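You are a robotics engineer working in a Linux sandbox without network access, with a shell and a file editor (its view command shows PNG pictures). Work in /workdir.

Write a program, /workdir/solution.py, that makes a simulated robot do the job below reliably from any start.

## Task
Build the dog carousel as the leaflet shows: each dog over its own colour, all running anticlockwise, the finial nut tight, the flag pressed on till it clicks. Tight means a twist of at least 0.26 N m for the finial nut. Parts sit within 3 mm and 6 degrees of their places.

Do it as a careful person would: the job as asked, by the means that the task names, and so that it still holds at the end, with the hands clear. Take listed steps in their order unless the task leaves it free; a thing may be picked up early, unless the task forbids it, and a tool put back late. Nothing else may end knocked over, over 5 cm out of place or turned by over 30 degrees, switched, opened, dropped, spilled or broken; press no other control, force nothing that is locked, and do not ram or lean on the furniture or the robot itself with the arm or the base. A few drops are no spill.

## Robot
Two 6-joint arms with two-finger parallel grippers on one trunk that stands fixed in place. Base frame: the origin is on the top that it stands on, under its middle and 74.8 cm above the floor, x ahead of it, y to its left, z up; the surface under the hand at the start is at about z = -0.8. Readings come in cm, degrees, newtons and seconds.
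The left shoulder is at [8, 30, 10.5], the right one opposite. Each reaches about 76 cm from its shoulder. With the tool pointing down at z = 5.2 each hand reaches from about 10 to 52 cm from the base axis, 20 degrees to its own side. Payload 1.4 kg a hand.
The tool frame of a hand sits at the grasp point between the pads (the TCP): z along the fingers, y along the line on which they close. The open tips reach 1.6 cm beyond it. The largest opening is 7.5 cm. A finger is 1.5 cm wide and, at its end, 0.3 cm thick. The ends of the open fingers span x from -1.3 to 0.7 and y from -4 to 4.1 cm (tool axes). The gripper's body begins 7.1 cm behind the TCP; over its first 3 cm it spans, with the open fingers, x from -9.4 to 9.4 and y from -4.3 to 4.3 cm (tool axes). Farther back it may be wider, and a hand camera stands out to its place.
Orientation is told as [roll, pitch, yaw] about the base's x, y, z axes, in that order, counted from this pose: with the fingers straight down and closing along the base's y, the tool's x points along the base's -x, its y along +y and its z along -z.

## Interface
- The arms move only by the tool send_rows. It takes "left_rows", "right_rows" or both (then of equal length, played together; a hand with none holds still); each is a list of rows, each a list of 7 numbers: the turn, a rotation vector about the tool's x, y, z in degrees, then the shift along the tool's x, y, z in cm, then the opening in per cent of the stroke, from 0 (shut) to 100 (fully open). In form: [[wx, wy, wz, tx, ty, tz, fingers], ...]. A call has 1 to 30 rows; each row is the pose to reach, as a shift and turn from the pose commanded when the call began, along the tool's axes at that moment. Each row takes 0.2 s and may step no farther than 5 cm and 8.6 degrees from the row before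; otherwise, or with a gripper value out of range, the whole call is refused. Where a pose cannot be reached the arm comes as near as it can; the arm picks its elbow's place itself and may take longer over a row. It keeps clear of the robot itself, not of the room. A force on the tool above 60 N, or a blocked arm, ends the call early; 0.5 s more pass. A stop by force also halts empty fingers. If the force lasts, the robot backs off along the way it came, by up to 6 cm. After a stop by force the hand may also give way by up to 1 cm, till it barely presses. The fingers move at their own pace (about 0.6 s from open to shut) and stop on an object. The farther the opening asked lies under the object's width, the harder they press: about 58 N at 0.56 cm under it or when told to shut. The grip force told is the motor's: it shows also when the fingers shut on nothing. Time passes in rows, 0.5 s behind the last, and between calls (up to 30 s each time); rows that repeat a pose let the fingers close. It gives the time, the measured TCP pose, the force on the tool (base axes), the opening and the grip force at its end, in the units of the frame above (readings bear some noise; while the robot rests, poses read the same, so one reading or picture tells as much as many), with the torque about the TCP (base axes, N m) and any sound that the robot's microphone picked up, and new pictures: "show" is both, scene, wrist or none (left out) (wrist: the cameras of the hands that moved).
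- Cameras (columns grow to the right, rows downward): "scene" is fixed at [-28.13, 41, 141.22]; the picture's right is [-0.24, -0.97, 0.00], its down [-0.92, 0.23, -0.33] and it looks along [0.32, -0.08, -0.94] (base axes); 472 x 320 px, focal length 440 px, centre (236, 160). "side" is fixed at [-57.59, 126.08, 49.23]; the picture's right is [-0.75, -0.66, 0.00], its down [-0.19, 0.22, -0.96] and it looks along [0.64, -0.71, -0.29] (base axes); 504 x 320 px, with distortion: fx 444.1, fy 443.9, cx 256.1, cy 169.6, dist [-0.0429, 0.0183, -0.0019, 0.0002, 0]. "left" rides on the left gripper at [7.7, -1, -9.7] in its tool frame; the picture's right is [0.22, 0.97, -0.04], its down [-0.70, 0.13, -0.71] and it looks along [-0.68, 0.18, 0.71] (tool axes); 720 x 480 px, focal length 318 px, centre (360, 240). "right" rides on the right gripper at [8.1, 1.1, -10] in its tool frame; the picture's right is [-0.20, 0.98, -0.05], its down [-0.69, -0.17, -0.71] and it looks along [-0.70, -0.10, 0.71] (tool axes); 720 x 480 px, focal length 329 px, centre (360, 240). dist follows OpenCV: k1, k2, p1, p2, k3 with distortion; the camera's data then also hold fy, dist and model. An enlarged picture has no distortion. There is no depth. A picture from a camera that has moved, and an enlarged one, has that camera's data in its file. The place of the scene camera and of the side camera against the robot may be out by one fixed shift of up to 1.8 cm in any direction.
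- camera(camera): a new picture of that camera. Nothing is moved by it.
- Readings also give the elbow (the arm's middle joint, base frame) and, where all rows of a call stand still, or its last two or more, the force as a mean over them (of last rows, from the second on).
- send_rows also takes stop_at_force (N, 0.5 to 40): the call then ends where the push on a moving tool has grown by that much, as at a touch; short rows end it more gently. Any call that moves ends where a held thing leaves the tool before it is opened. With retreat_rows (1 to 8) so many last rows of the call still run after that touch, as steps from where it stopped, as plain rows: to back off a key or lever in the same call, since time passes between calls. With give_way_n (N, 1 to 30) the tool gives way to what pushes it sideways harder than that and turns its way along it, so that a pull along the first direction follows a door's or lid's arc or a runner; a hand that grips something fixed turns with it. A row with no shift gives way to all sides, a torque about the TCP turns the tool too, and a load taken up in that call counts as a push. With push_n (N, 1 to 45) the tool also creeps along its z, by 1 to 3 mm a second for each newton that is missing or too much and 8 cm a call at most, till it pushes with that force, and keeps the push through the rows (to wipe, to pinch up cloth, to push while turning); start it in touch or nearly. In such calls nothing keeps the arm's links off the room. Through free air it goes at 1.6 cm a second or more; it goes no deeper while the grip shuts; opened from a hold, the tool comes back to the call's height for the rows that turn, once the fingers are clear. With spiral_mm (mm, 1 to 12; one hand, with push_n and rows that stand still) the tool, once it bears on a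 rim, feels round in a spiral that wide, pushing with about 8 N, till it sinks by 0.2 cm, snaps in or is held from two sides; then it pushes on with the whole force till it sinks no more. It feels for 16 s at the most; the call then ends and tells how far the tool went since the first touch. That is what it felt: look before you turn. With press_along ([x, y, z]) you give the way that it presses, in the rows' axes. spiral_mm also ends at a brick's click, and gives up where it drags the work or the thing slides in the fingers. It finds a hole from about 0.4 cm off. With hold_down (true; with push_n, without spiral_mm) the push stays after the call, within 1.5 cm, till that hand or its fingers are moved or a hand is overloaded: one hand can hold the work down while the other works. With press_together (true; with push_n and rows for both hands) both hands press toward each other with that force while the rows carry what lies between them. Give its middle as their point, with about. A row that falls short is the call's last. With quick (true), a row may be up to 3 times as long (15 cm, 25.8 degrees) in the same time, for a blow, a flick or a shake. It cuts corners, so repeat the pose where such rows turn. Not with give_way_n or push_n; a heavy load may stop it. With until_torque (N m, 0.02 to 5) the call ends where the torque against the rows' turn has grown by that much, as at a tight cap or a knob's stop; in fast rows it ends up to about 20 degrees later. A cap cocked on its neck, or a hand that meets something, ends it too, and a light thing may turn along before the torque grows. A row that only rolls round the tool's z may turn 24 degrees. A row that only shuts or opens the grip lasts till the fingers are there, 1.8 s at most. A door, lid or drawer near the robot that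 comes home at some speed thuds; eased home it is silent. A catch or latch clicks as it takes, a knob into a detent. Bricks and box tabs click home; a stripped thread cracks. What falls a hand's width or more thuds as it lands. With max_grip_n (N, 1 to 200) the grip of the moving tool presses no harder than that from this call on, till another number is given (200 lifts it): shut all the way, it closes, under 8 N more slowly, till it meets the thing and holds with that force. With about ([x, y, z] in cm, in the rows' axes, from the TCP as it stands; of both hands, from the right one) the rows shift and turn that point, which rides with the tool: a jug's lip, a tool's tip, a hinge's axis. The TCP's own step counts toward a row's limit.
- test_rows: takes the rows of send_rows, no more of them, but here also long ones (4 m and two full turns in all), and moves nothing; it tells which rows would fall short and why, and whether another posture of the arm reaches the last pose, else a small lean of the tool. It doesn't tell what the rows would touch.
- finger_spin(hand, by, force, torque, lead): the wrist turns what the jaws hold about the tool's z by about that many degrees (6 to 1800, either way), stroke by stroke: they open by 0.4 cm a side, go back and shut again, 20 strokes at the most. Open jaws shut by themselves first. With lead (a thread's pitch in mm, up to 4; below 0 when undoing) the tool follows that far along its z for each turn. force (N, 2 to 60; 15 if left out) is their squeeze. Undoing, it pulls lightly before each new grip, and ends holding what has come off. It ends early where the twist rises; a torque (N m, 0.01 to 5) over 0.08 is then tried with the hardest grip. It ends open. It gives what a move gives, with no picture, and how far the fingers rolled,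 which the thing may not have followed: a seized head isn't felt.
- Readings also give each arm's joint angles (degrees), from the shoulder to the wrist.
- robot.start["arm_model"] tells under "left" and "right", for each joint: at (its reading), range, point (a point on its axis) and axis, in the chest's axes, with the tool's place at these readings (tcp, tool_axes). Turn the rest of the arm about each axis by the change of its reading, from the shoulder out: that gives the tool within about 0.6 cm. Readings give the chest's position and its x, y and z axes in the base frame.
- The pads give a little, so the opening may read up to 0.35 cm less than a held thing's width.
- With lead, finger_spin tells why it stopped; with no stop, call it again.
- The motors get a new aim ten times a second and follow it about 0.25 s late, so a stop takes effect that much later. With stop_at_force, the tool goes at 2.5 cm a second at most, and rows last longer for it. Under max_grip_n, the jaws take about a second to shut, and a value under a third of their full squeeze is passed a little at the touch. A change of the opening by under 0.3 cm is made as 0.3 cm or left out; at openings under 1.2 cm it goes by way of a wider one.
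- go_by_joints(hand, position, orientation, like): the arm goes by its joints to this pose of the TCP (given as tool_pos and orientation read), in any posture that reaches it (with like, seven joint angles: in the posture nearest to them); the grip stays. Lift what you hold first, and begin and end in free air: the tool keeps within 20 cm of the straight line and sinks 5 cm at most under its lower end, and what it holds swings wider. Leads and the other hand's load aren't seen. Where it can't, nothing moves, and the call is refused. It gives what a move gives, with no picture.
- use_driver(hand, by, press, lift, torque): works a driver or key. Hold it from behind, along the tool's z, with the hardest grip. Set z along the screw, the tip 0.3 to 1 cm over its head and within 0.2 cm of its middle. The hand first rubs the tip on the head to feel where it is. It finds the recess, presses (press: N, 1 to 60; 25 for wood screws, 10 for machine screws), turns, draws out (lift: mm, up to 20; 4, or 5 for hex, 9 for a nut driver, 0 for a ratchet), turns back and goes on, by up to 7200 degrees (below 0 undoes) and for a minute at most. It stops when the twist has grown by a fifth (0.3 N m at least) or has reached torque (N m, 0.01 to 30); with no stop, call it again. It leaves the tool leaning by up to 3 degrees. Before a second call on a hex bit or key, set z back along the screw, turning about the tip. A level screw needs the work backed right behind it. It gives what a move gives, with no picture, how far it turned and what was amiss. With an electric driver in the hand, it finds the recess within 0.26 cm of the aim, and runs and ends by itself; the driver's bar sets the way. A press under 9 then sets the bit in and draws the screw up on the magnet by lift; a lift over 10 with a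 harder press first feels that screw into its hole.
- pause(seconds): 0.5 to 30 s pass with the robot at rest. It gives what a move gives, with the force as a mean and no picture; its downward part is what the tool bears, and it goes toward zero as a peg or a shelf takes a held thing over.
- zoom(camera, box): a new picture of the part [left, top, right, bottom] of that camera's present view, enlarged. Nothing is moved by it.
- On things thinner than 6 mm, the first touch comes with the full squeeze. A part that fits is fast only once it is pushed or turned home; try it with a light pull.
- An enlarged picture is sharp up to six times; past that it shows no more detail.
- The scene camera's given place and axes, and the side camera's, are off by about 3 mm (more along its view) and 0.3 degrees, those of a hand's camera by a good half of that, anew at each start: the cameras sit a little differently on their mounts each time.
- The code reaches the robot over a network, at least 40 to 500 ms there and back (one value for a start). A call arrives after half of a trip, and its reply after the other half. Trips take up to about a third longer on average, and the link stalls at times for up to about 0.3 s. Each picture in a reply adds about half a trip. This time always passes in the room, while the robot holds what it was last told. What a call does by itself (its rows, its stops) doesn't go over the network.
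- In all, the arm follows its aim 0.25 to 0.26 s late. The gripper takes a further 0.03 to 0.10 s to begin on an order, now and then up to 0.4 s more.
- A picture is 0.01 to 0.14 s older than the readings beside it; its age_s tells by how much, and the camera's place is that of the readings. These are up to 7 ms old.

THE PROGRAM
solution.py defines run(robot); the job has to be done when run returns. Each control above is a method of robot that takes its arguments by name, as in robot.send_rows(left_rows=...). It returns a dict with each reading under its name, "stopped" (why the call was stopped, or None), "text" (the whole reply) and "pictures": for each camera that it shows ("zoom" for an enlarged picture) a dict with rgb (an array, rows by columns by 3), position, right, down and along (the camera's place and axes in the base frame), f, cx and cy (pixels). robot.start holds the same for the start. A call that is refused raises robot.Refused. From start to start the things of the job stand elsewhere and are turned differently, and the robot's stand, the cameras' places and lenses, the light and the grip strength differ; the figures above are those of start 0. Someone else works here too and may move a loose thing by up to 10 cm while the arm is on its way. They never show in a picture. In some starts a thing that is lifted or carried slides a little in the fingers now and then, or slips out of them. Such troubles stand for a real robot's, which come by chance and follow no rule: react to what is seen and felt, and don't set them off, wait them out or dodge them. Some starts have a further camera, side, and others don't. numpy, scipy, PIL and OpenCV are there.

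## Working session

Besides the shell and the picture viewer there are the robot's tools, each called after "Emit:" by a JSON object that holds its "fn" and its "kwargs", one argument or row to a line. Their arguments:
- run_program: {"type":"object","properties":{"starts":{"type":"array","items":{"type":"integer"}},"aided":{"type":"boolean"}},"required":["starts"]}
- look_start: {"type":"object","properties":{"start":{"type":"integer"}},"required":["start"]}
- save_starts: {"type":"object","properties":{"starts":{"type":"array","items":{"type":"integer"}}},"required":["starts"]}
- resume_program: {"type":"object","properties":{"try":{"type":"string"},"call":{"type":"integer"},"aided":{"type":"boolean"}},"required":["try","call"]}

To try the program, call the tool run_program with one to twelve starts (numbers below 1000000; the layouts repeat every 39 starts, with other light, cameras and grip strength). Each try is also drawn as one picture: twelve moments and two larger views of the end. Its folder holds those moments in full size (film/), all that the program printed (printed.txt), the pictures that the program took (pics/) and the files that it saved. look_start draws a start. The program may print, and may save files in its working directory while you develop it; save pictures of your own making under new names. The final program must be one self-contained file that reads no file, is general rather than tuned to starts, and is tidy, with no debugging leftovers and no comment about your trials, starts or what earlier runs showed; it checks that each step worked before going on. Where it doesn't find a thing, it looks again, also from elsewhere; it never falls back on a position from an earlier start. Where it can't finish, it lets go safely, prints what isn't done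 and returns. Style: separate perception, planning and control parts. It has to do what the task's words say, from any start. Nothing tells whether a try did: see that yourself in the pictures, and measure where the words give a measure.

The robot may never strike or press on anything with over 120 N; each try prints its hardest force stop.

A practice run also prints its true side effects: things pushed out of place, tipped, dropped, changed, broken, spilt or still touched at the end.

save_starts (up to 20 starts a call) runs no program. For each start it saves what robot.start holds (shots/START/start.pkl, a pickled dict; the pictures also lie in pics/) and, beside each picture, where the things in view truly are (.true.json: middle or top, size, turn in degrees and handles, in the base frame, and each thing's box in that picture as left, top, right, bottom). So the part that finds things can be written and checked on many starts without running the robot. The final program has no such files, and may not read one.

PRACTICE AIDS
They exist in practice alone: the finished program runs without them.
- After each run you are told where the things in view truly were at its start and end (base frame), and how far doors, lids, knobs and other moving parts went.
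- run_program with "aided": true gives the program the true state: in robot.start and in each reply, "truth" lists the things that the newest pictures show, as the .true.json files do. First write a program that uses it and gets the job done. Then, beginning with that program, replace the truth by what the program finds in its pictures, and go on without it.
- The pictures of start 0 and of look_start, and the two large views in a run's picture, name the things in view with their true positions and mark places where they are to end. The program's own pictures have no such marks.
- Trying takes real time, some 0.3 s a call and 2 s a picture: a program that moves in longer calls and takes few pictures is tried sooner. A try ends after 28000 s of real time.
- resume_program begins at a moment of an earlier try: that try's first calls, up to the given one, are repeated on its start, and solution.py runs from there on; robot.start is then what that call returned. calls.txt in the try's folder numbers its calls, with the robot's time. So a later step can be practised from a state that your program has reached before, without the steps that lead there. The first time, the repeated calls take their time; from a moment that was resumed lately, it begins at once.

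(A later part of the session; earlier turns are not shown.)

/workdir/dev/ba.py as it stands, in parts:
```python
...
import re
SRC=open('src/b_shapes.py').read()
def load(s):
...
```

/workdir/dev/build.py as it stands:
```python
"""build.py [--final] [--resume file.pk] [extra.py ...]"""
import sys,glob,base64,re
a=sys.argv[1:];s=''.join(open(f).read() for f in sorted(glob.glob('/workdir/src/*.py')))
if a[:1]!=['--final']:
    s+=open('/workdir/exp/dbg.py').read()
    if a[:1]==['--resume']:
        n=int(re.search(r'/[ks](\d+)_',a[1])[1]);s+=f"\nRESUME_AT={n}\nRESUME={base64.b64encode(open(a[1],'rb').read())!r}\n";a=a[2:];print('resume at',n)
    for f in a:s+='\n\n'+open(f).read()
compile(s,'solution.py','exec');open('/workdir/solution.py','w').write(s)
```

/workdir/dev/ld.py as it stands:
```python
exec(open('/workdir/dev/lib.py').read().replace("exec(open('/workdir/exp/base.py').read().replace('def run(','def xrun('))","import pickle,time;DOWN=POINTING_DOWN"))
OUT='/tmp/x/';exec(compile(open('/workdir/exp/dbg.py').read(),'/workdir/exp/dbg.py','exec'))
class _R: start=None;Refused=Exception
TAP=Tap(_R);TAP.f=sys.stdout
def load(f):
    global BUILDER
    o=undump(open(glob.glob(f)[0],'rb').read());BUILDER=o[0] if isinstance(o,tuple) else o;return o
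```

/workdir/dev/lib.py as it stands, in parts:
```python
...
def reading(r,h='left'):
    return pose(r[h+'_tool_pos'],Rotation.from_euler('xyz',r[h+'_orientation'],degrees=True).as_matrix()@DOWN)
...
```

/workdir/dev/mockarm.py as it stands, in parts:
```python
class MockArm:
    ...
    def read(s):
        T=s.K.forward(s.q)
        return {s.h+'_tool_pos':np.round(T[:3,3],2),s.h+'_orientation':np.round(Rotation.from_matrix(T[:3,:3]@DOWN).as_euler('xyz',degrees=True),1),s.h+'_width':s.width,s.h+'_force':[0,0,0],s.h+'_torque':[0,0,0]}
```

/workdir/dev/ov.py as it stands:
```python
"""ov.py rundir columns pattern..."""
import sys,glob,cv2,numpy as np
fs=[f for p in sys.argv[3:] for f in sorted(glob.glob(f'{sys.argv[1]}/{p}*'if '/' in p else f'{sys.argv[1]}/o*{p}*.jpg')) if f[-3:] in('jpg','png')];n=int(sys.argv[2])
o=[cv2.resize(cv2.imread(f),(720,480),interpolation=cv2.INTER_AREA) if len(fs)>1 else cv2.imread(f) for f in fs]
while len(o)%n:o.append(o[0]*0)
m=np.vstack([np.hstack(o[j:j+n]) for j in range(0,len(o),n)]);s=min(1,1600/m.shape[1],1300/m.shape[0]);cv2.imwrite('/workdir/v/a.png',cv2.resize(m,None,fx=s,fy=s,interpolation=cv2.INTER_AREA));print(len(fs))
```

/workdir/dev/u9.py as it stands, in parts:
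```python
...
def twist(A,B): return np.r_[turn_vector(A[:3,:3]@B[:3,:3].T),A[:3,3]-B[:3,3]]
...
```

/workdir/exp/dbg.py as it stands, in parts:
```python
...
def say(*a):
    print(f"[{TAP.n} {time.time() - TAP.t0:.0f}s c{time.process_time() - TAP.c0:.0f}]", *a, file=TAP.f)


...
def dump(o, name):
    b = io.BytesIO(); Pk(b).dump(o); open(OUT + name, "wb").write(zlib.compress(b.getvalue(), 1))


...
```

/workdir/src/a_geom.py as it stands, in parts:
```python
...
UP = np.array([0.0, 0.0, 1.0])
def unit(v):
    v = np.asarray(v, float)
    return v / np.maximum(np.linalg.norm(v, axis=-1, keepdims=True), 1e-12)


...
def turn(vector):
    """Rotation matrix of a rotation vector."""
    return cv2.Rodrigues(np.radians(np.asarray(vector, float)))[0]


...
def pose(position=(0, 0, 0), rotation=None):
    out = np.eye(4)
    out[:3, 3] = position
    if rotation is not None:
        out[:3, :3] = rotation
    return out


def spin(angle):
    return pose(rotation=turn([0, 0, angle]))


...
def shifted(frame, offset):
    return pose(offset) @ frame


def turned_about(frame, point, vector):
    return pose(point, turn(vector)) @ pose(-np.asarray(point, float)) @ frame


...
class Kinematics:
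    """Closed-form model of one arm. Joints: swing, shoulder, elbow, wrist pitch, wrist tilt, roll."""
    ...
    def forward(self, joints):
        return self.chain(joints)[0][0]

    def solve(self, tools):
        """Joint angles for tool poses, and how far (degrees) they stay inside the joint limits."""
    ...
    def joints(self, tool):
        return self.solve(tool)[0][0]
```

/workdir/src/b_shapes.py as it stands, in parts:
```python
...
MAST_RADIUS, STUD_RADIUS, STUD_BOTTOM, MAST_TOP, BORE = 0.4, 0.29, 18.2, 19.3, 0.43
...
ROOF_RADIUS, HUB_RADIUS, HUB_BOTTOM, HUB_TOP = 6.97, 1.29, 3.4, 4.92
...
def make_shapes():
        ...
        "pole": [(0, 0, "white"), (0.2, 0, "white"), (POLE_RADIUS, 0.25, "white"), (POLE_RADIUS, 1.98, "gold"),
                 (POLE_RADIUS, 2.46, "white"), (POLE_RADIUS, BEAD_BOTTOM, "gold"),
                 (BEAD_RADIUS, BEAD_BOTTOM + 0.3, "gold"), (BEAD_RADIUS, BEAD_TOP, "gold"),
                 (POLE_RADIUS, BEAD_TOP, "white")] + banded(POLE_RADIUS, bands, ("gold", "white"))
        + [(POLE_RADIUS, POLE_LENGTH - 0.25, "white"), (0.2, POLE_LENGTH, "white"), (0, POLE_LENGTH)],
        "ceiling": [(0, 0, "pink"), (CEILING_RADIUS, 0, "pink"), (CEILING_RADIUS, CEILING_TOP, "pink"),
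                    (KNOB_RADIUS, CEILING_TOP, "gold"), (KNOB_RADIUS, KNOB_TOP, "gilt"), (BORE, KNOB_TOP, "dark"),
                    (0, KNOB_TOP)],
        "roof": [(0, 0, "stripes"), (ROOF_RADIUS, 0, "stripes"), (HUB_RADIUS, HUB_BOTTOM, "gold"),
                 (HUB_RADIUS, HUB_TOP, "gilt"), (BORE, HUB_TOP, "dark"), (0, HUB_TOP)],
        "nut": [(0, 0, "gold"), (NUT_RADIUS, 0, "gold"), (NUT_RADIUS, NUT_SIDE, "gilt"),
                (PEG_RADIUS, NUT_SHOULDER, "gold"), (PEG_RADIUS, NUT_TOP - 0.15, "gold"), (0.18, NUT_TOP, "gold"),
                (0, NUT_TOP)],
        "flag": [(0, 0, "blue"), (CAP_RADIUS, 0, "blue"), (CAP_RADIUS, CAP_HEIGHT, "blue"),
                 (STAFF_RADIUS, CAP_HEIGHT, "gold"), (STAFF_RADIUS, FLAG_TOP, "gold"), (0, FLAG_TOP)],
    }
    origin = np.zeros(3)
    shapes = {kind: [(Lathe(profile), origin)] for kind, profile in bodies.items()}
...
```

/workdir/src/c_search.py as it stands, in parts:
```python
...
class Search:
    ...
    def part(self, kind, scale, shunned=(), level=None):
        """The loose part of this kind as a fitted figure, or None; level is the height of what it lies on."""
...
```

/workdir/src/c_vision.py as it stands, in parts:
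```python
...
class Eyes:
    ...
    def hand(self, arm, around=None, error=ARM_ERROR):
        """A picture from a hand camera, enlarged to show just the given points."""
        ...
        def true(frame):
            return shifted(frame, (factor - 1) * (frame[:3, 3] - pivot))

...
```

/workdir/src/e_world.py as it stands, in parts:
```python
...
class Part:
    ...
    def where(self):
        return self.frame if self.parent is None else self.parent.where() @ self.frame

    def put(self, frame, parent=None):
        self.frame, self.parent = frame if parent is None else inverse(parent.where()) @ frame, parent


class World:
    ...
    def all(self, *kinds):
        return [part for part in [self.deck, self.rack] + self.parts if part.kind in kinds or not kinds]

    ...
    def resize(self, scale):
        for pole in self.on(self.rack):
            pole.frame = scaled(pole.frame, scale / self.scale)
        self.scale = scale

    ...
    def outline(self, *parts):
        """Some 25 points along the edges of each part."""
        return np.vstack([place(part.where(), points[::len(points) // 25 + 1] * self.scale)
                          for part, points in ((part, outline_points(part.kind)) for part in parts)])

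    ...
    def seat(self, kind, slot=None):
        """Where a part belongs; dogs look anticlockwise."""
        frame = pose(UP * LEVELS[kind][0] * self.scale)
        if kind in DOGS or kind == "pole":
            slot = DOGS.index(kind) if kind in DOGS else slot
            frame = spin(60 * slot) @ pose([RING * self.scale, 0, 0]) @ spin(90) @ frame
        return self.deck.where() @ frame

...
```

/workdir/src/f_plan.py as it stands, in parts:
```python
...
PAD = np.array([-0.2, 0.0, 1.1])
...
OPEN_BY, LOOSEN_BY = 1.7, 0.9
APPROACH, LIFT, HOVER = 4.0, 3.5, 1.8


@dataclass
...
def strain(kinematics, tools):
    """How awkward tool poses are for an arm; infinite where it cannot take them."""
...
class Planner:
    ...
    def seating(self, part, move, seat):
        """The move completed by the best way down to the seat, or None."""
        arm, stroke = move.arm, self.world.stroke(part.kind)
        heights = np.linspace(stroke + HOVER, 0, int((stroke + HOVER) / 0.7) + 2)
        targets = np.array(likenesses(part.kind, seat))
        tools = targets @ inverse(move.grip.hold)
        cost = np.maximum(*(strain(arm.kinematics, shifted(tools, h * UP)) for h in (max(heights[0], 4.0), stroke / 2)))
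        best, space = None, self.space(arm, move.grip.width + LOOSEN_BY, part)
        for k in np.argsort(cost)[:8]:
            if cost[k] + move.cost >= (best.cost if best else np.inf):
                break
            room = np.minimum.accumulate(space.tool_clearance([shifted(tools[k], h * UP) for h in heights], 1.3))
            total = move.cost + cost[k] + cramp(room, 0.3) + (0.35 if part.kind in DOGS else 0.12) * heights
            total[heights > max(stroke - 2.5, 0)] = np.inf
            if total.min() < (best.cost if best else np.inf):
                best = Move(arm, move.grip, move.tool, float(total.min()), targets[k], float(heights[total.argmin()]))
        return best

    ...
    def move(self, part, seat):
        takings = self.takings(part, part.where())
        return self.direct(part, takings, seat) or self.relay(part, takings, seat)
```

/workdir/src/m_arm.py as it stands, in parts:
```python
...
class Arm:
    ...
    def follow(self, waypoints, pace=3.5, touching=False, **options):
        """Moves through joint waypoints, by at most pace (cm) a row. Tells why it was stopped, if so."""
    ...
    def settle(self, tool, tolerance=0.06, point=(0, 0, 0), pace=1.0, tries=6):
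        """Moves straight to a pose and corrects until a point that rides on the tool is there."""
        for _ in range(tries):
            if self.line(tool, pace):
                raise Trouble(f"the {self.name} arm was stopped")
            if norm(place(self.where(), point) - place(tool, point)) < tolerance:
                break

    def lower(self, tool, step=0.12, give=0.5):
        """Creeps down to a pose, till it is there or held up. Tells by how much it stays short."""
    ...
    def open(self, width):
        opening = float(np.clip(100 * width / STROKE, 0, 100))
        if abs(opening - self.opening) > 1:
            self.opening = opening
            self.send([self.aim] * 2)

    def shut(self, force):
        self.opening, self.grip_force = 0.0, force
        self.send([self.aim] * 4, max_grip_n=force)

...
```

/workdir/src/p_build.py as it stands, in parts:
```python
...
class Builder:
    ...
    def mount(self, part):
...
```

```bash
cd /workdir && ls runs/017_start9 | head -50; tail -5 runs/017_start9/calls.txt | cut -c1-200; cat dev/lib.py; cat dev/u3.py; python3 - <<'E'
import pickle
L=pickle.load(open('runs/017_start9/calls.pkl','rb'))
for n,name,kw,r in L[::-1]:
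    if r.get('truth'):
        for t in r['truth']: print(t)
        break
E
```

```text
calls.pkl
calls.txt
film
film.png
k0855_ceiling.pk
k0919_roof.pk
k0989_end.pk
k0989_nut.pk
log.txt
moves.txt
o0858_loc_ceiling_0.jpg
o0862_loc_ceiling_0.jpg
o0874_mea_ceiling_0.jpg
o0874_mea_ceiling_1.jpg
o0878_mea_ceiling_0.jpg
o0878_mea_ceiling_1.jpg
o0917_mea_ceiling_0.jpg
o0917_mea_ceiling_1.jpg
o0923_loc_roof_0.jpg
o0927_loc_roof_0.jpg
o0939_mea_roof_0.jpg
o0939_mea_roof_1.jpg
o0943_mea_roof_0.jpg
o0943_mea_roof_1.jpg
o0987_mea_roof_0.jpg
o0987_mea_roof_1.jpg
pics
printed.txt
s0857_locate.pk
s0861_locate.pk
s0872_sight.pk
s0876_sight.pk
s0915_sight.pk
s0922_locate.pk
s0926_locate.pk
s0937_sight.pk
s0941_sight.pk
s0985_sight.pk
solution.py
985 1312.3 s send_rows
986 1312.8 s camera
987 1313.1 s zoom
988 1316.1 s send_rows
989 1318.2 s send_rows
import glob,sys,os,json
for _f in sorted(glob.glob('/workdir/src/*.py')): exec(compile(open(_f).read(),_f,'exec'))
exec(open('/workdir/exp/base.py').read().replace('def run(','def xrun('))
np.set_printoptions(precision=2,suppress=True,linewidth=200)
def kind_of(n):
    for k in('deck','foot','column','ceiling','roof','pole','nut','flag')+DOGS:
        if k in n.split(): return k
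def truth_figs(tr,kinds=None):
    s=(tr[0]['size'][0]+tr[0]['size'][2])/(15+19.3)
    return [Figure(kind_of(t['name']),pose([*t['centre'][:2],t['foot_top_z'][0]])@spin(t['yaw']),s,fitted=kinds is None or kind_of(t['name']) in kinds) for t in tr]
def reading(r,h='left'):
    return pose(r[h+'_tool_pos'],Rotation.from_euler('xyz',r[h+'_orientation'],degrees=True).as_matrix()@DOWN)
def draw(p,figs,k=1,text=''):
    im=np.clip(p.rgb[...,::-1]*150/p.level,0,255).astype(np.uint8);im=cv2.resize(im,None,fx=k,fy=k,interpolation=cv2.INTER_CUBIC)
    e=Edges(p,figs)
    if len(e.owner):
        u=p.project(e.points())[0];m,st=e.search(u,4)
        for a,b,c in zip(u,m,st):
            cv2.circle(im,tuple(np.round(((a+.5)*k-.5)*16).astype(int)),16,(0,255,0) if abs(b)<1.5 and c>.2 else (0,0,255) if c>.2 else (255,0,255),-1,cv2.LINE_AA,4)
    cv2.putText(im,text,(4,16),0,.55,(0,255,255),1)
    return im
def sheet(ims,n,out='/workdir/v/a.png',W=1900,H=1400):
    h=max(i.shape[0] for i in ims);w=max(i.shape[1] for i in ims)
    o=[cv2.copyMakeBorder(i,0,h-i.shape[0],0,w-i.shape[1],cv2.BORDER_CONSTANT) for i in ims]
    while len(o)%n:o.append(o[0]*0)
    m=np.vstack([np.hstack(o[j:j+n]) for j in range(0,len(o),n)]);s=min(1,W/m.shape[1],H/m.shape[0])
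    cv2.imwrite(out,cv2.resize(m,None,fx=s,fy=s,interpolation=cv2.INTER_AREA))
def rect(ps,F,s,xr,zr,S,y=0,g=.5):
    xx,zz=np.meshgrid(np.arange(xr[0],xr[1],1/S),np.arange(zr[1],zr[0],-1/S))
    im=np.zeros(xx.shape+(3,),np.uint8)
    for p in ps:
        u=p.project(place(F,np.stack([xx,0*xx+y,zz],-1)*s))[0];m=p.shows(u,0)
        im[m]=np.clip(255*(p.sample(u)[...,::-1]/255)**.75,0,255)[m]
    for x in np.arange(np.ceil(xr[0]/g)*g,xr[1],g):
        for z in np.arange(np.ceil(zr[0]/g)*g,zr[1],g):
            cv2.circle(im,(int(round((x-xr[0])*S)),int(round((zr[1]-z)*S))),2 if x%1==0 and z%1==0 else 1,(255,255,0),-1)
            if x==0 and z%1==0: cv2.putText(im,f'{z:g}',(0,int((zr[1]-z)*S)+4),0,.45,(0,0,0),1)
        if x%1==0: cv2.putText(im,f'{x:g}',(int((x-xr[0])*S)-6,12),0,.45,(0,0,0),1)
    return im
def truth_of(s): return json.load(open(f'/workdir/shots/{s}/pics/000_scene.true.json'))['things']
def truth_figs(tr,kinds=None):
    s=(tr[0]['size'][0]+tr[0]['size'][2])/(15+19.3);out=[]
    for t in tr:
        k=kind_of(t['name']);F=pose([*t['centre'][:2],t['foot_top_z'][0]])@spin(t['yaw']-90*(k=='deck'))
        if k in DOGS:F=F@pose([-.17*s,0,0])
        if k!='flag':out.append(Figure(k,F,s,fitted=kinds is None or k in kinds))
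    return out
def paint_samples(p,figs,step=4):
    g=np.stack(np.meshgrid(np.arange(2,p.size[0],step),np.arange(2,p.size[1],step)),-1)
    _,pa,ow=cast(figs,p.now()[:3,3],p.rays(g.reshape(-1,2)));lab=(ow*100+pa).reshape(g.shape[:2])
    ok=ndimage.minimum_filter(lab,3)==ndimage.maximum_filter(lab,3)
    return {(figs[l//100].kind if l>=0 else '',list(PAINT)[l%100] if l>=0 else 'table'):p.rgb[g[...,1],g[...,0]][ok&(lab==l)] for l in np.unique(lab[ok])}
exec(open('dev/lib.py').read())
def survey(run,s):
    L=pickle.load(open(f'runs/0{run}_start{s}/log.pkl','rb'));tr=truth_of(s);t0=time.time()
    sc=[e['r']['pictures']['scene'] for e in L if e['tag']=='scene'][0];pal=Palette.from_whites(sc['rgb'])
    p=Picture(stitched(sc,[e['r']['pictures']['zoom'] for e in L if e['tag']=='tile'],3),pal);z=tr[0]['foot_top_z'][0]
    S=Search(p,z,(5,-40),(65,85));deck=S.deck(.97,.03)
    if deck is None: print(s,'no deck');return p,[],S
    c=deck.now()[:3,3];g=c+np.array([r*heading(a) for r in range(9,24,2) for a in range(90,271,6)]);col=p.sample(p.project(g)[0][None])[0]
    pal.table=np.median(col[hue_of(col)[1]>.15],0)
    S=Search(p,z,c[:2]-[55,55],c[:2]+[30,55]);S.take([deck]);S.leaflets(c);k=deck.size();figs=[deck];T=truth_figs(tr);off=c-T[0].frame[:3,3];msg=f'{s} s {k:.3f}/{T[0].scale:.3f} {deck.support():.2f} t{time.time()-t0:.1f}'
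    for kind in('ceiling','roof','column','rack','foot')+DOGS+('nut','flag'):
        f=S.rack(k,list(range(6))) if kind=='rack' else S.part(kind,k)
        if f is None: msg+=f' {kind.upper()}?';continue
        fs=rack_figures(f.now(),k,[],range(6)) if kind=='rack' else [f];S.take(fs);figs+=fs
        t=[x for x in T if x.kind==fs[-1].kind];msg+=f' {kind[:3]}{f.support():.1f}/{getattr(f,"merit",0):.1f}'
        if t:
            d,a=min(gap(shifted(fs[-1].now(),-off),x.frame) for x in t)
            if d>.6 or (kind in DOGS and a>6): msg+=f'[{d:.1f},{a:.0f}]'
    print(msg,'%.1fs'%(time.time()-t0));return p,figs,S
if __name__=='__main__':
  ims=[]
  for a in sys.argv[2:]:
    run,s=map(int,a.split(':'));p,figs,S=survey(run,s);im=draw(p,figs,text=a) if figs else np.uint8(p.rgb)
    for w in S.walls: cv2.polylines(im,[np.int32(p.project(place(w.frame,w.half*[[-1,-1,-1],[-1,1,-1],[-1,1,1],[-1,-1,1]]))[0])],1,(255,0,0),3)
    C=S.clutter()
    for c in cv2.findContours(np.uint8(C.apart==0),cv2.RETR_LIST,1)[0]: cv2.polylines(im,[np.int32(p.project(C.plan.point(c[:,0,::-1],S.table+1))[0])],1,(255,255,0),2)
    ims.append(im)
    pickle.dump([(f.kind,f.now(),f.size()) for f in figs],open(f'dev/sv{s}.pkl','wb'))
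  sheet(ims,3,sys.argv[1],H=1500)
{'name': 'carousel deck', 'centre': [33.9, 29.5, 8.1], 'size': [13.9, 13.9, 17.9], 'yaw': 77.0, 'tilt': 0, 'foot_top_z': [-0.9, 17.0]}
{'name': 'column foot', 'centre': [33.9, 29.5, 1.6], 'size': [4.6, 4.6, 0.9], 'yaw': 141.0, 'tilt': 0, 'foot_top_z': [1.1, 2.1]}
{'name': 'carousel column', 'centre': [34.0, 29.5, 6.5], 'size': [3.2, 3.2, 8.9], 'yaw': -48.0, 'tilt': 0, 'foot_top_z': [2.1, 11.0]}
{'name': 'carousel ceiling', 'centre': [33.9, 29.5, 11.3], 'size': [14.0, 14.0, 3.0], 'yaw': -96.0, 'tilt': 0, 'foot_top_z': [9.8, 12.8]}
{'name': 'striped carousel roof', 'centre': [34.0, 29.5, 13.6], 'size': [13.0, 13.0, 4.6], 'yaw': -49.0, 'tilt': 0, 'foot_top_z': [11.3, 15.9]}
{'name': 'carousel pole', 'centre': [37.4, 33.5, 5.1], 'size': [1.1, 1.1, 10.9], 'yaw': -104.0, 'tilt': 3, 'foot_top_z': [-0.4, 10.6]}
{'name': 'red card dog', 'centre': [39.1, 28.7, 4.0], 'size': [4.5, 1.1, 2.8], 'yaw': 76.0, 'tilt': 3, 'foot_top_z': [2.5, 5.5]}
{'name': 'carousel pole', 'centre': [30.3, 25.6, 5.1], 'size': [1.1, 1.1, 10.9], 'yaw': 116.0, 'tilt': 0, 'foot_top_z': [-0.3, 10.6]}
{'name': 'orange card dog', 'centre': [37.3, 33.6, 4.0], 'size': [4.5, 1.1, 2.8], 'yaw': 137.0, 'tilt': 3, 'foot_top_z': [2.5, 5.5]}
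{'name': 'carousel pole', 'centre': [28.7, 30.4, 5.1], 'size': [1.1, 1.1, 10.9], 'yaw': -34.0, 'tilt': 3, 'foot_top_z': [-0.4, 10.6]}
{'name': 'yellow card dog', 'centre': [32.1, 34.5, 4.0], 'size': [4.5, 1.1, 2.8], 'yaw': -163.0, 'tilt': 3, 'foot_top_z': [2.5, 5.5]}
{'name': 'carousel pole', 'centre': [39.1, 28.5, 5.1], 'size': [1.1, 1.1, 10.9], 'yaw': 117.0, 'tilt': 3, 'foot_top_z': [-0.4, 10.6]}
{'name': 'green card dog', 'centre': [28.7, 30.4, 4.0], 'size': [4.5, 1.1, 2.8], 'yaw': -106.0, 'tilt': 3, 'foot_top_z': [2.5, 5.5]}
{'name': 'carousel pole', 'centre': [35.7, 24.5, 5.1], 'size': [1.1, 1.1, 10.9], 'yaw': 133.0, 'tilt': 3, 'foot_top_z': [-0.4, 10.6]}
{'name': 'blue card dog', 'centre': [30.5, 25.5, 4.0], 'size': [4.5, 1.1, 2.8], 'yaw': -46.0, 'tilt': 0, 'foot_top_z': [2.6, 5.4]}
{'name': 'carousel pole', 'centre': [32.2, 34.5, 5.1], 'size': [1.1, 1.1, 10.9], 'yaw': 91.0, 'tilt': 3, 'foot_top_z': [-0.4, 10.6]}
```

```bash
cd /workdir && python3 - <<'E'
import json
for n in (9,1):
  for t in json.load(open(f'shots/{n}/pics/000_scene.true.json')) if isinstance(json.load(open(f'shots/{n}/pics/000_scene.true.json')),list) else json.load(open(f'shots/{n}/pics/000_scene.true.json')).get('things',[]):
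    if any(w in t['name'] for w in ('nut','flag','deck','roof','base')): print(t)
E
```

```text
{'name': 'carousel deck', 'centre': [34.0, 29.5, 8.1], 'size': [13.9, 13.9, 17.9], 'yaw': 77.0, 'tilt': 0, 'foot_top_z': [-0.9, 17.0], 'box': [251, 114, 286, 149]}
{'name': 'striped carousel roof', 'centre': [44.5, 6.2, 1.4], 'size': [13.0, 13.0, 4.6], 'yaw': -82.0, 'tilt': 0, 'foot_top_z': [-0.9, 3.7], 'box': [260, 179, 293, 212]}
{'name': 'carousel deck', 'centre': [32.3, 48.5, 9.0], 'size': [14.2, 14.2, 18.3], 'yaw': -98.0, 'tilt': 0, 'foot_top_z': [-0.2, 18.1], 'box': [168, 135, 202, 168]}
{'name': 'striped carousel roof', 'centre': [37.8, 27.1, 2.1], 'size': [13.3, 13.3, 4.7], 'yaw': -123.0, 'tilt': 0, 'foot_top_z': [-0.2, 4.5], 'box': [203, 103, 221, 129]}
```

View /workdir/runs/017_start9/film.png

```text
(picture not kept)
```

```bash
cd /workdir && python3 - <<'E'
import pickle,glob
for d in ('016_start9','016_start1','016_start6','017_start9'):
  L=pickle.load(open(f'runs/{d}/calls.pkl','rb'));seen=set()
  for n,name,kw,r in L:
    for t in r.get('truth') or []:
        if any(w in t['name'] for w in('nut','flag')) and str(t) not in seen: seen.add(str(t));print(d,n,name,t)
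E
dev/lg runs/016_start9 'layout|refit (nut|flag)|plan nut'; dev/lg runs/017_start9 . | tail -8
```

```text
016_start9 30 camera {'name': 'finial nut', 'centre': [19.2, 30.3, 0.3], 'size': [2.6, 2.6, 2.4], 'yaw': -110.0, 'tilt': 0, 'foot_top_z': [-0.9, 1.5]}
016_start9 30 camera {'name': 'carousel flag', 'centre': [48.7, 26.5, -0.4], 'size': [3.0, 1.5, 3.9], 'yaw': 7.0, 'tilt': 90, 'foot_top_z': [-1.5, 0.8]}
017_start9 858 camera {'name': 'finial nut', 'centre': [19.2, 30.3, 0.3], 'size': [2.6, 2.6, 2.4], 'yaw': -110.0, 'tilt': 0, 'foot_top_z': [-0.9, 1.5]}
017_start9 858 camera {'name': 'carousel flag', 'centre': [48.7, 26.5, -0.4], 'size': [3.0, 1.5, 3.9], 'yaw': 7.0, 'tilt': 90, 'foot_top_z': [-1.5, 0.8]}
28 layout True scale .922 missing [] deck [33.54 28.39 .4]y-13
77 refit nut False 5 42 .31 [. . .] 
77 refit flag True 5 209 .60 [-.42 -.01 .] 
975 lower 29 calls, short -.12 F[1.9 -1.5 1.7]
985 lower 10 calls, short .12 F[3.4 1.1 2.2]
987 measure roof 220/326 deck 231/303 grip [-.14 -. .06 . . .01] slide [-.14 .01 -.04] hand [.08 -.07 .01 -.09 .16 .27] 
989 == MOUNT nut
989 plan nut [19.05 28.61 2.2]y-62t130.5 None
989 !! TROUBLE no way to bring the nut
989 Traceback (most recent call last):
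989 END
```

```bash
cd /workdir && export OMP_NUM_THREADS=1 && mkdir -p /tmp/x && ls runs/017_start9/pics | tail -8 && cat > dev/w1.py <<'E'
exec(open('/workdir/dev/ld.py').read())
def pic(run,n,cam):
    d=json.load(open(f'{run}/pics/{n:03d}_{cam}.json'));d['rgb']=cv2.imread(f'{run}/pics/{n:03d}_{cam}.png')[...,::-1];return d
print(open(sorted(glob.glob('runs/017_start9/pics/*.json'))[-1]).read()[:900])
E
python3 dev/w1.py
```

```text
980_left.json
980_left.png
984_left.json
984_left.png
996_left.json
996_left.png
997_zoom.json
997_zoom.png
{"position": [37.36, 4.31, 21.33], "right": [-0.5074, -0.6648, -0.5482], "down": [-0.7259, -0.0129, 0.6877], "along": [-0.4642, 0.7469, -0.4761], "f": 498.7, "cx": 547.0, "cy": 306.8, "age_s": 0.037}
```

```bash
cd /workdir && ls runs/017_start9/pics | sort -n | tail -12 | tr '\n' ' '; python3 dev/ov.py runs/017_start9 2 0987_mea
```

```text
996_left.json 996_left.png 997_zoom.json 997_zoom.png 1000_left.json 1000_left.png 1001_zoom.json 1001_zoom.png 1044_left.json 1044_left.png 1045_zoom.json 1045_zoom.png 2
```

View /workdir/v/a.png

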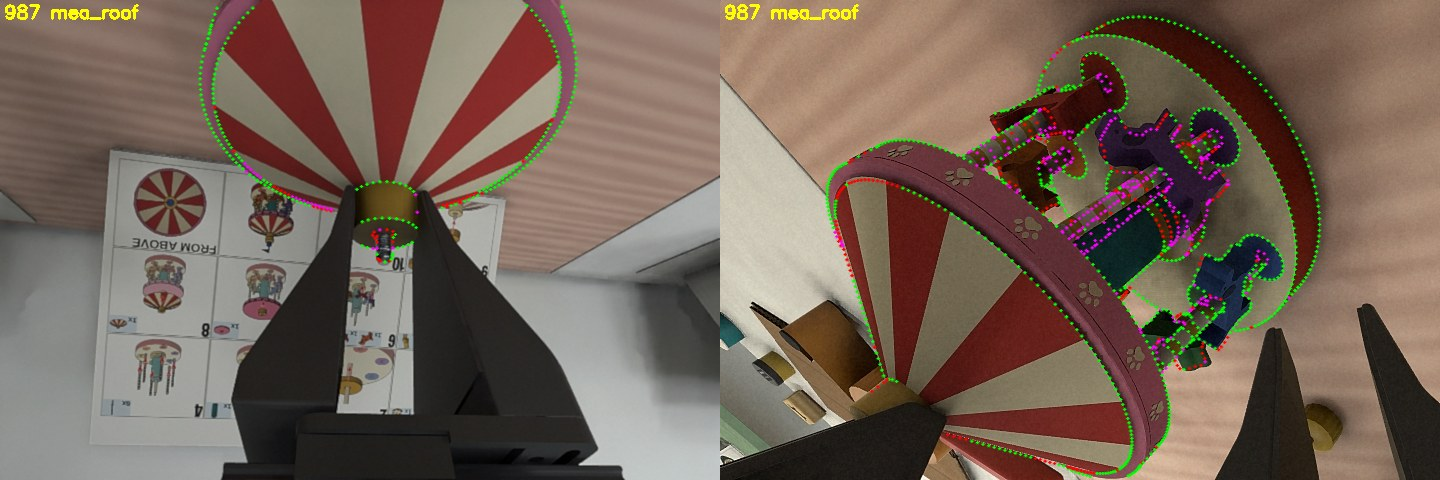

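```bash
cd /workdir && python3 - <<'E'
import cv2,numpy as np
a=cv2.imread('runs/017_start9/pics/1045_zoom.png')[130:430,90:390];b=cv2.imread('runs/017_start9/pics/1001_zoom.png');c=cv2.imread('runs/017_start9/pics/1044_left.png')[170:290,325:445]
g=lambda x:np.uint8(255*(x/255)**.7)
cv2.imwrite('v/a.png',np.hstack([cv2.resize(g(a),(600,600),interpolation=cv2.INTER_CUBIC),cv2.resize(g(b),(900,600),interpolation=cv2.INTER_CUBIC),cv2.resize(g(c),(600,600),interpolation=cv2.INTER_CUBIC)])[:, :])
E
```

```text
(no output)
```

View /workdir/v/a.png

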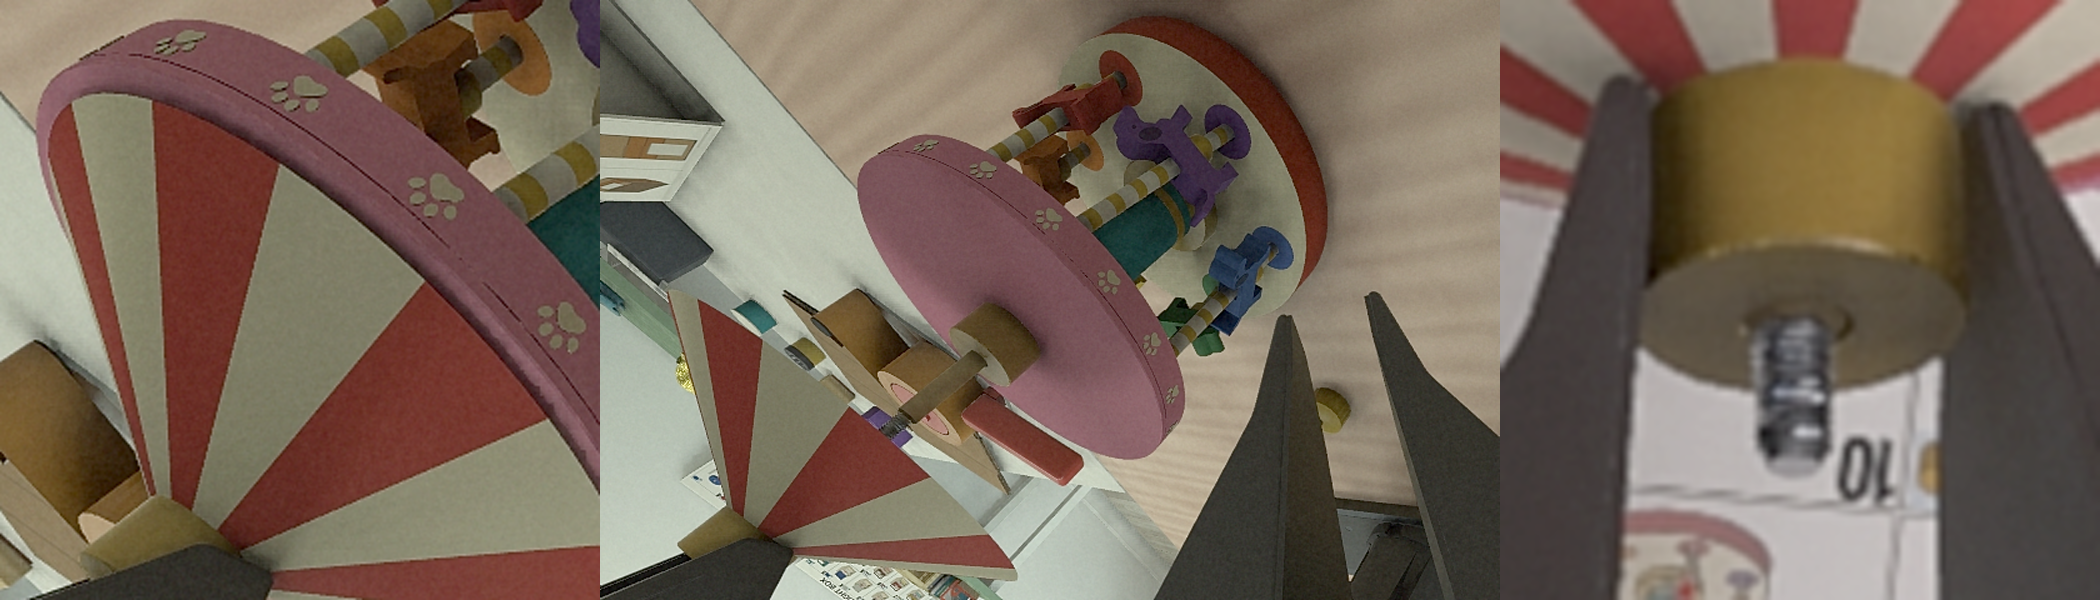

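```bash
cd /workdir && export OMP_NUM_THREADS=1 && cat > dev/w1.py <<'E'
exec(open('/workdir/dev/ld.py').read())
B=load('runs/017_start9/k0989_end.pk');arm=B.arms[0];K=arm.nominal
print(K.limits.T, arm.kinematics.offsets, arm.kinematics.base)
for r in (24,28,32,36,40,44,48):
  row=f'r{r}: '
  for lean in (10,20,25,30,35,40,50,60,70):
    y=np.array([0,1.,0]);x=unit(np.cross(UP,y));T=pose([0,0,0],turn(-lean*y)@np.stack([x,y,np.cross(x,y)],1))@pose(-PAD)
    A=np.arange(-120,121,3);tools=np.array([pose(K.base+[r,0,19.2])@spin(a)@T for a in A])
    ok=np.isfinite(strain(K,tools));q=K.solve(tools)[0]
    row+=f' L{lean}:{3*ok.sum()}'+(f'(J1 {np.ptp(q[ok,0]):.0f})' if ok.any() else '')
  print(row)
E
python3 dev/w1.py
```

```text
[[-148.  -88.    2.  -88.    2. -118.]
 [ 173.  118.  175.   88.  178.  118.]] [ 0.51  0.18 -0.32  0.42  1.95 -4.52] [ 5.54 28.43  1.06]
r24:  L10:57(J1 2) L20:117(J1 9) L25:123(J1 16) L30:129(J1 24) L35:129(J1 32) L40:129(J1 40) L50:123(J1 54) L60:117(J1 67) L70:69(J1 73)
r28:  L10:57(J1 2) L20:123(J1 8) L25:129(J1 14) L30:135(J1 21) L35:135(J1 27) L40:135(J1 34) L50:135(J1 46) L60:129(J1 56) L70:81(J1 61)
r32:  L10:0 L20:123(J1 7) L25:129(J1 12) L30:135(J1 18) L35:135(J1 24) L40:141(J1 29) L50:141(J1 40) L60:135(J1 49) L70:87(J1 52)
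r36:  L10:0 L20:111(J1 6) L25:123(J1 11) L30:129(J1 16) L35:135(J1 21) L40:141(J1 26) L50:141(J1 35) L60:141(J1 43) L70:93(J1 46)
r40:  L10:0 L20:87(J1 4) L25:111(J1 9) L30:123(J1 14) L35:129(J1 18) L40:135(J1 23) L50:141(J1 31) L60:141(J1 39) L70:99(J1 42)
r44:  L10:0 L20:15(J1 1) L25:81(J1 6) L30:105(J1 11) L35:117(J1 16) L40:129(J1 21) L50:135(J1 28) L60:141(J1 35) L70:105(J1 38)
r48:  L10:0 L20:0 L25:0 L30:75(J1 8) L35:99(J1 13) L40:111(J1 17) L50:129(J1 25) L60:135(J1 32) L70:105(J1 34)
```

```bash
cd /workdir && export OMP_NUM_THREADS=1 && python3 - <<'E'
import re
s=open('src/b_shapes.py').read()
s=s.replace('''"roof": [(0, 0, "stripes"), (ROOF_RADIUS, 0, "stripes"), (HUB_RADIUS, HUB_BOTTOM, "gold"),
                 (HUB_RADIUS, HUB_TOP, "gilt"), (BORE, HUB_TOP, "dark"), (0, HUB_TOP)],''','''"roof": [(0, 0, "stripes"), (ROOF_RADIUS, 0, "stripes"), (ROOF_RADIUS, 0.15, "stripes"),
                 (HUB_RADIUS, HUB_BOTTOM, "gold"), (HUB_RADIUS, HUB_TOP, "gilt"), (BORE, HUB_TOP, "dark"),
                 (0, HUB_TOP)],''')
open('src/b_shapes.py','w').write(s)
s=open('src/f_plan.py').read()
s=s.replace('''        best, space = None, self.space(arm, move.grip.width + LOOSEN_BY, part)
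''','''        if part.kind == "nut":
            cost += strain(arm.kinematics, turned_about(tools, seat[:3, 3], -SWING * UP))
        best, space = None, self.space(arm, move.grip.width + LOOSEN_BY, part)
''').replace("APPROACH, LIFT, HOVER = 4.0, 3.5, 1.8\n","APPROACH, LIFT, HOVER = 4.0, 3.5, 1.8\nSWING = 90.0\n")
open('src/f_plan.py','w').write(s)
E
cat > exp/r2.py <<'E'
def truth(B, watcher, tag=""):
    B.eyes.hand(watcher, B.world.outline(B.world.deck))
    T = {t["name"]: t for t in TAP.log[-1][3].get("truth", [])}
    say("  truth", tag, *[f"{k.split()[-1] if 'dog' not in k else k[:3]} {t['centre'] if 'dog' not in k else ''} y{t['yaw']:.0f} t{t['tilt']}" for k, t in T.items() if any(w in k for w in ("nut", "deck", "flag", "roof", "dog"))])
    return T
def fasten(self, part, move, entry, up, watcher):
    self.job = (part, move, entry, up, watcher); arm = move.arm
    dump(self, f"k{TAP.n:04d}_over.pk")
    y0 = truth(self, watcher, "over")["carousel deck"]["yaw"]
    arm.lower(shifted(entry, -1.3 * up), 0.08, 0.3)
    say("sunk", entry[2, 3] - arm.where()[2, 3]); truth(self, watcher, "down")
    dump(self, f"k{TAP.n:04d}_down.pk")
    start = pose([*entry[:2, 3], arm.where()[2, 3]], entry[:3, :3]); axis = (start @ part.frame)[:3, 3]
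    for k in range(40):
        for a in range(0, 90, 30):
            way = [shifted(turned_about(start, axis, -b * UP), -0.35 * UP) for b in range(a, a + 31, 3)]
            st = arm.follow(arm.kinematics.solve(way)[0], 1.5, touching=True)
            say(f"   turn {a + 30} F{arm.force} T{arm.torque} nut{part.where()[:3, 3] - axis}", st)
        z = arm.where()[2, 3]
        arm.open(move.grip.width + 1.2)
        T = truth(self, watcher, k)
        start[2, 3] = z if k == 0 else start[2, 3] - 0.025
        arm.follow(arm.kinematics.solve([turned_about(start, axis, -b * UP) for b in range(90, -1, -5)])[0])
        arm.settle(start, 0.08, tries=3)
        self.job2 = (start, axis); dump(self, f"k{TAP.n:04d}_s{k}.pk")
        if abs(T["carousel deck"]["yaw"] - y0) > 8 or T.get("finial nut", {"centre": [0, 0, 20]})["centre"][2] < 15: break
        arm.shut(25)
Builder.fasten = fasten
def resumed(B):
    nut, = B.world.all("nut")
    nut.put(pose([18.75, 29.2, B.world.table]))
    B.mount(nut)
E
python3 dev/build.py --resume runs/017_start9/k0989_nut.pk exp/r2.py
```

```text
resume at 989
```

Emit:
{"fn": "resume_program", "kwargs": {
  "try": "017_start9",
  "call": 989,
  "aided": true
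}}

```text
start 9: the program ran to its end; ended at 1435 s after 72 calls; force stops 0; side effects: the hand isn't clear of carousel finial; picture: runs/018_start9/film.png
truly, at the start (base frame, cm): carousel deck middle [34.0, 29.5, 8.1], turned 77.0 degrees; column foot middle [31.7, 44.0, -0.4], turned 139.0 degrees; carousel column middle [35.5, 62.2, 3.6], turned 11.0 degrees; carousel ceiling middle [45.1, 48.5, 0.6], turned -83.0 degrees; striped carousel roof middle [44.5, 6.2, 1.4], turned -82.0 degrees; carousel pole middle [21.2, 52.8, 5.0], turned -25.0 degrees; red card dog middle [16.2, 23.0, 0.5], turned 156.0 degrees; carousel pole middle [22.6, 49.5, 5.0], turned -102.0 degrees; orange card dog middle [20.0, 36.3, 0.5], turned 73.0 degrees; carousel pole middle [23.9, 46.3, 5.0], turned 18.0 degrees; yellow card dog middle [26.0, 7.9, 0.5], turned -100.0 degrees; carousel pole middle [24.5, 54.1, 5.0], turned -162.0 degrees; green card dog middle [17.6, 2.0, 0.5], turned -49.0 degrees; carousel pole middle [25.8, 50.9, 5.0], turned -131.0 degrees; blue card dog middle [31.8, 5.5, 0.5], turned 27.0 degrees; carousel pole middle [27.2, 47.6, 5.0], turned 67.0 degrees
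truly, at the end (base frame, cm): carousel deck middle [34.3, 29.4, 8.1], turned 67.0 degrees; column foot middle [34.2, 29.4, 1.6], turned 131.0 degrees; carousel column middle [34.3, 29.4, 6.5], turned -57.0 degrees; carousel ceiling middle [34.3, 29.4, 11.3], turned -105.0 degrees; striped carousel roof middle [34.3, 29.4, 13.6], turned -59.0 degrees; carousel pole middle [38.4, 32.8, 5.1], turned -115.0 degrees; red card dog middle [39.2, 27.7, 4.0], turned 67.0 degrees; carousel pole middle [30.1, 26.1, 5.1], turned 107.0 degrees; orange card dog middle [38.3, 32.9, 4.0], turned 127.0 degrees; carousel pole middle [29.3, 31.2, 5.1], turned -43.0 degrees; yellow card dog middle [33.3, 34.6, 4.0], turned -173.0 degrees; carousel pole middle [39.2, 27.6, 5.1], turned 107.0 degrees; green card dog middle [29.3, 31.1, 4.0], turned -116.0 degrees; carousel pole middle [35.2, 24.2, 5.1], turned 123.0 degrees; blue card dog middle [30.2, 26.0, 4.0], turned -56.0 degrees; carousel pole middle [33.4, 34.6, 5.1], turned 81.0 degrees
calls 1061 wall 190 cpu 9
```

```bash
cd /workdir && dev/lg runs/018_start9 . 260; python3 dev/ov.py runs/018_start9 3 loc_nut mea_nut
```

```text
989 == MOUNT nut
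989 plan nut [18.75 29.2 .4]y0 left w2.6 lean22 hold[.12 . 1.89] q[-15. -25. 150. 61. 67. -102.] drop0.0 c2.4 
994 refit nut True 1 70 .99 [. -.1 -.1] [.29 -.15 . .02 .02 .16]
997 refit nut True 1 78 .97 [. -. -.05] [.18 -.25 . . .01 .18]
1004 shut 2.48 38.8
1007 watcher (array([41., 25., 101., -1., 41., 66.]), array([-7.67, -24.98, .79]))
1009 measure nut 87/104 deck 283/334 grip [.03 -1.39 -. -.08 .05 .09] slide [-.09 .07 .02] hand [.31 -.62 . -.16 -.03 .31] 
1014 measure nut 85/104 deck 288/349 grip [-.01 .16 . .02 -. -.02] slide [-.05 . -.04] hand [.17 -.56 . -.12 .1 .25] 
1018 truth over deck [33.9, 29.5, 8.1] y77 t0 roof [34.0, 29.5, 13.6] y-49 t0 red y76 t3 ora y137 t3 yel y-163 t3 gre y-106 t3 blu y-46 t0
1035 lower 17 calls, short .70 F[-3.3 .1 -1.7]
1035 sunk .5949382768891383
1036 truth down deck [33.8, 29.4, 8.1] y77 t0 roof [33.9, 29.5, 13.6] y-49 t0 red y76 t3 ora y136 t3 yel y-163 t3 gre y-106 t3 blu y-46 t0
1037 turn 30 F[-.1 .2 1.5] T[-.12 .13 .12] nut[-.04 .01 .02] None
1038 turn 60 F[-4.7 .3 -.8] T[-.06 .14 .06] nut[.07 .02 .01] None
1039 turn 90 F[1.8 -.2 .9] T[.03 .12 .06] nut[.22 -.24 -.03] None
1041 truth 0 deck [34.2, 29.3, 8.1] y71 t0 roof [34.2, 29.3, 13.6] y-55 t0 red y71 t3 ora y131 t3 yel y-168 t3 gre y-111 t3 blu y-51 t0
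1044 shut 2.51 21.3
1045 turn 30 F[.2 -.4 2.6] T[.1 -.04 .12] nut[.03 -.04 -.04] None
1046 turn 60 F[-5.4 -1.8 .5] T[.02 -.12 .12] nut[.1 -.04 -.07] None
1047 turn 90 F[-1.1 -2.6 .2] T[.04 .07 .12] nut[.12 .01 -.07] None
1049 truth 1 deck [34.2, 29.4, 8.1] y70 t0 roof [34.2, 29.4, 13.6] y-56 t0 red y70 t3 ora y129 t3 yel y-170 t3 gre y-113 t3 blu y-53 t1
1054 shut 2.51 22.1
1055 turn 30 F[2.2 -1. 4.4] T[-.09 .13 .13] nut[.12 -. -.05] None
1056 turn 60 F[-1.7 -1.3 -.6] T[.05 -.07 .1] nut[.2 -. -.09] None
1057 turn 90 F[-4. -1.7 -.8] T[-.02 .01 .1] nut[.21 . -.09] None
1059 truth 2 deck [34.3, 29.4, 8.1] y67 t0 roof [34.3, 29.4, 13.6] y-59 t0 red y67 t3 ora y127 t3 yel y-173 t3 gre y-116 t3 blu y-56 t1
1061 END
6
```

View /workdir/v/a.png

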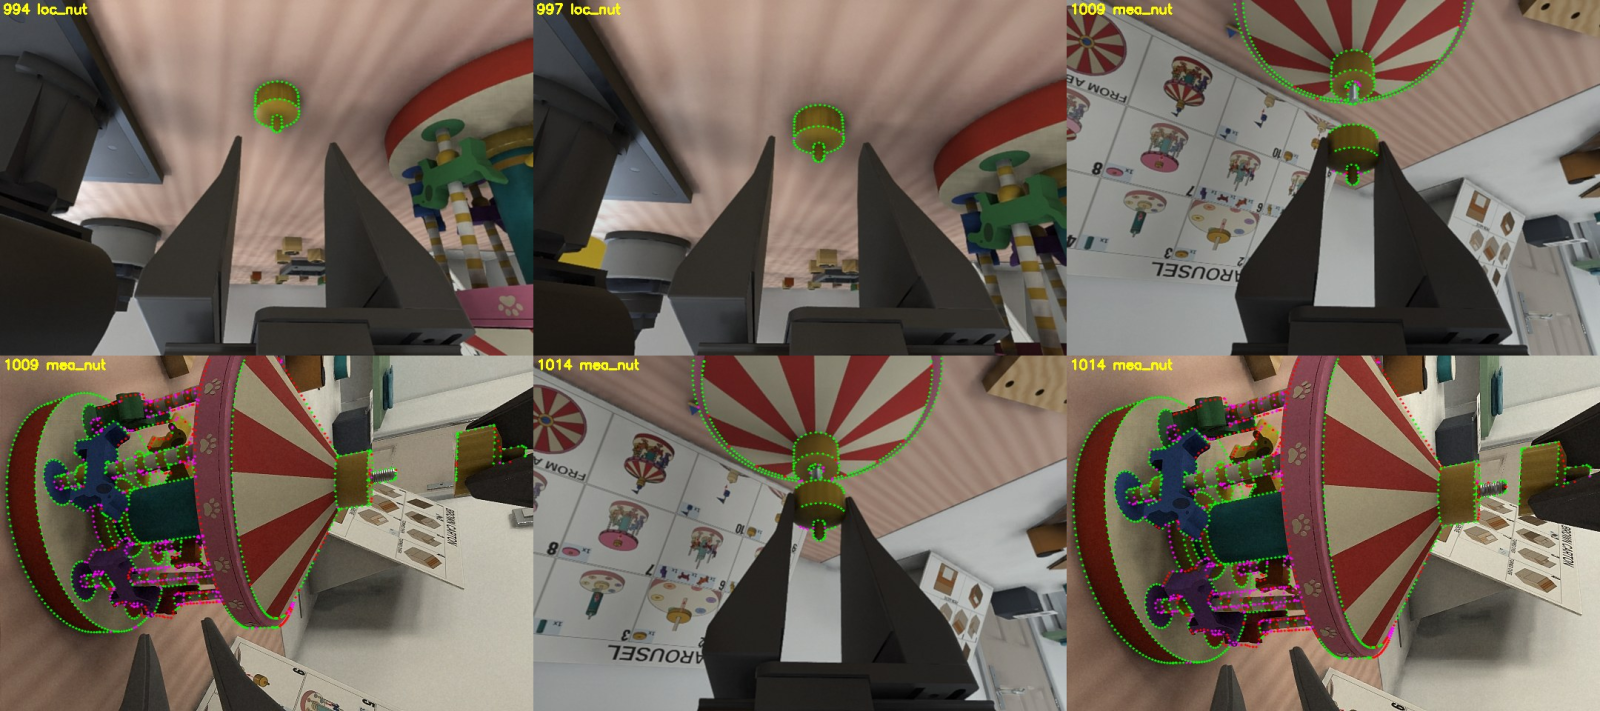

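```bash
cd /workdir && export OMP_NUM_THREADS=1 && cat > dev/w2.py <<'E'
exec(open('/workdir/dev/ld.py').read())
def jac(K,q):
    T=K.forward(q);J=np.stack([twist(K.forward(q+e),T)*1e3 for e in np.eye(6)/1e3],1)
    return J*np.array([1,1,1]+[.01*180/np.pi]*3)[:,None]
for run,n in(('016_start9',9),('016_start6',6),('016_start1',1)):
  st=pickle.load(open(f'shots/{n}/start.pkl','rb'));L=pickle.load(open(f'runs/{run}/calls.pkl','rb'))
  for h in('left','right'):
    K=Kinematics(st['arm_model'][h]);aim=reading(st,h);X=[];Y=[]
    for c,name,kw,r in L:
        if name=='send_rows' and h+'_rows' in kw:
            row=kw[h+'_rows'][-1];aim=aim@pose(row[3:6],turn(row[:3]))
            if r['stopped'] or 'out of reach' in r['text']: aim=reading(r,h);continue
            q=K.joints(reading(r,h));X.append(K.joints(aim)-q);Y.append(-jac(K,q).T@np.r_[r[h+'_torque'],r[h+'_force']])
    X=np.array(X);Y=np.array(Y)
    print(run,h,len(X),'kp',np.array([np.polyfit(np.radians(X[:,j]),Y[:,j],1)[0] for j in range(6)]),'corr',np.array([np.corrcoef(X[:,j],Y[:,j])[0,1] for j in range(6)]),'sd tau',Y.std(0))
E
python3 dev/w2.py
```

```text
016_start9 left 750 kp [ 16.47  14.36  72.67 -14.29   1.17   5.41] corr [ 0.29  0.25  0.59 -0.18  0.05  0.33] sd tau [0.24 0.5  1.   0.62 0.14 0.09]
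016_start9 right 44 kp [ 27.07 -16.38  69.76  -6.52   3.14   9.74] corr [ 0.3  -0.31  0.67 -0.09  0.13  0.51] sd tau [0.55 0.57 1.16 0.81 0.22 0.17]
016_start6 left 429 kp [ 29.62   6.75  73.06 -24.46   1.09   4.92] corr [ 0.37  0.09  0.58 -0.24  0.04  0.21] sd tau [0.29 0.63 1.18 0.79 0.15 0.11]
016_start6 right 253 kp [ 35.37 -12.64 103.55 -47.79   5.06   5.86] corr [ 0.23 -0.17  0.58 -0.41  0.23  0.17] sd tau [0.5  0.82 1.62 1.22 0.14 0.17]
016_start1 left 151 kp [ 40.97   1.6   82.18 -15.24   7.28   9.47] corr [ 0.28  0.03  0.6  -0.22  0.27  0.39] sd tau [0.41 0.49 1.19 0.79 0.19 0.13]
016_start1 right 20 kp [ 55.11   9.99  57.12   6.26 -14.49  -0.33] corr [ 0.37  0.16  0.36  0.06 -0.36 -0.01] sd tau [0.61 0.66 1.28 0.86 0.23 0.17]
```

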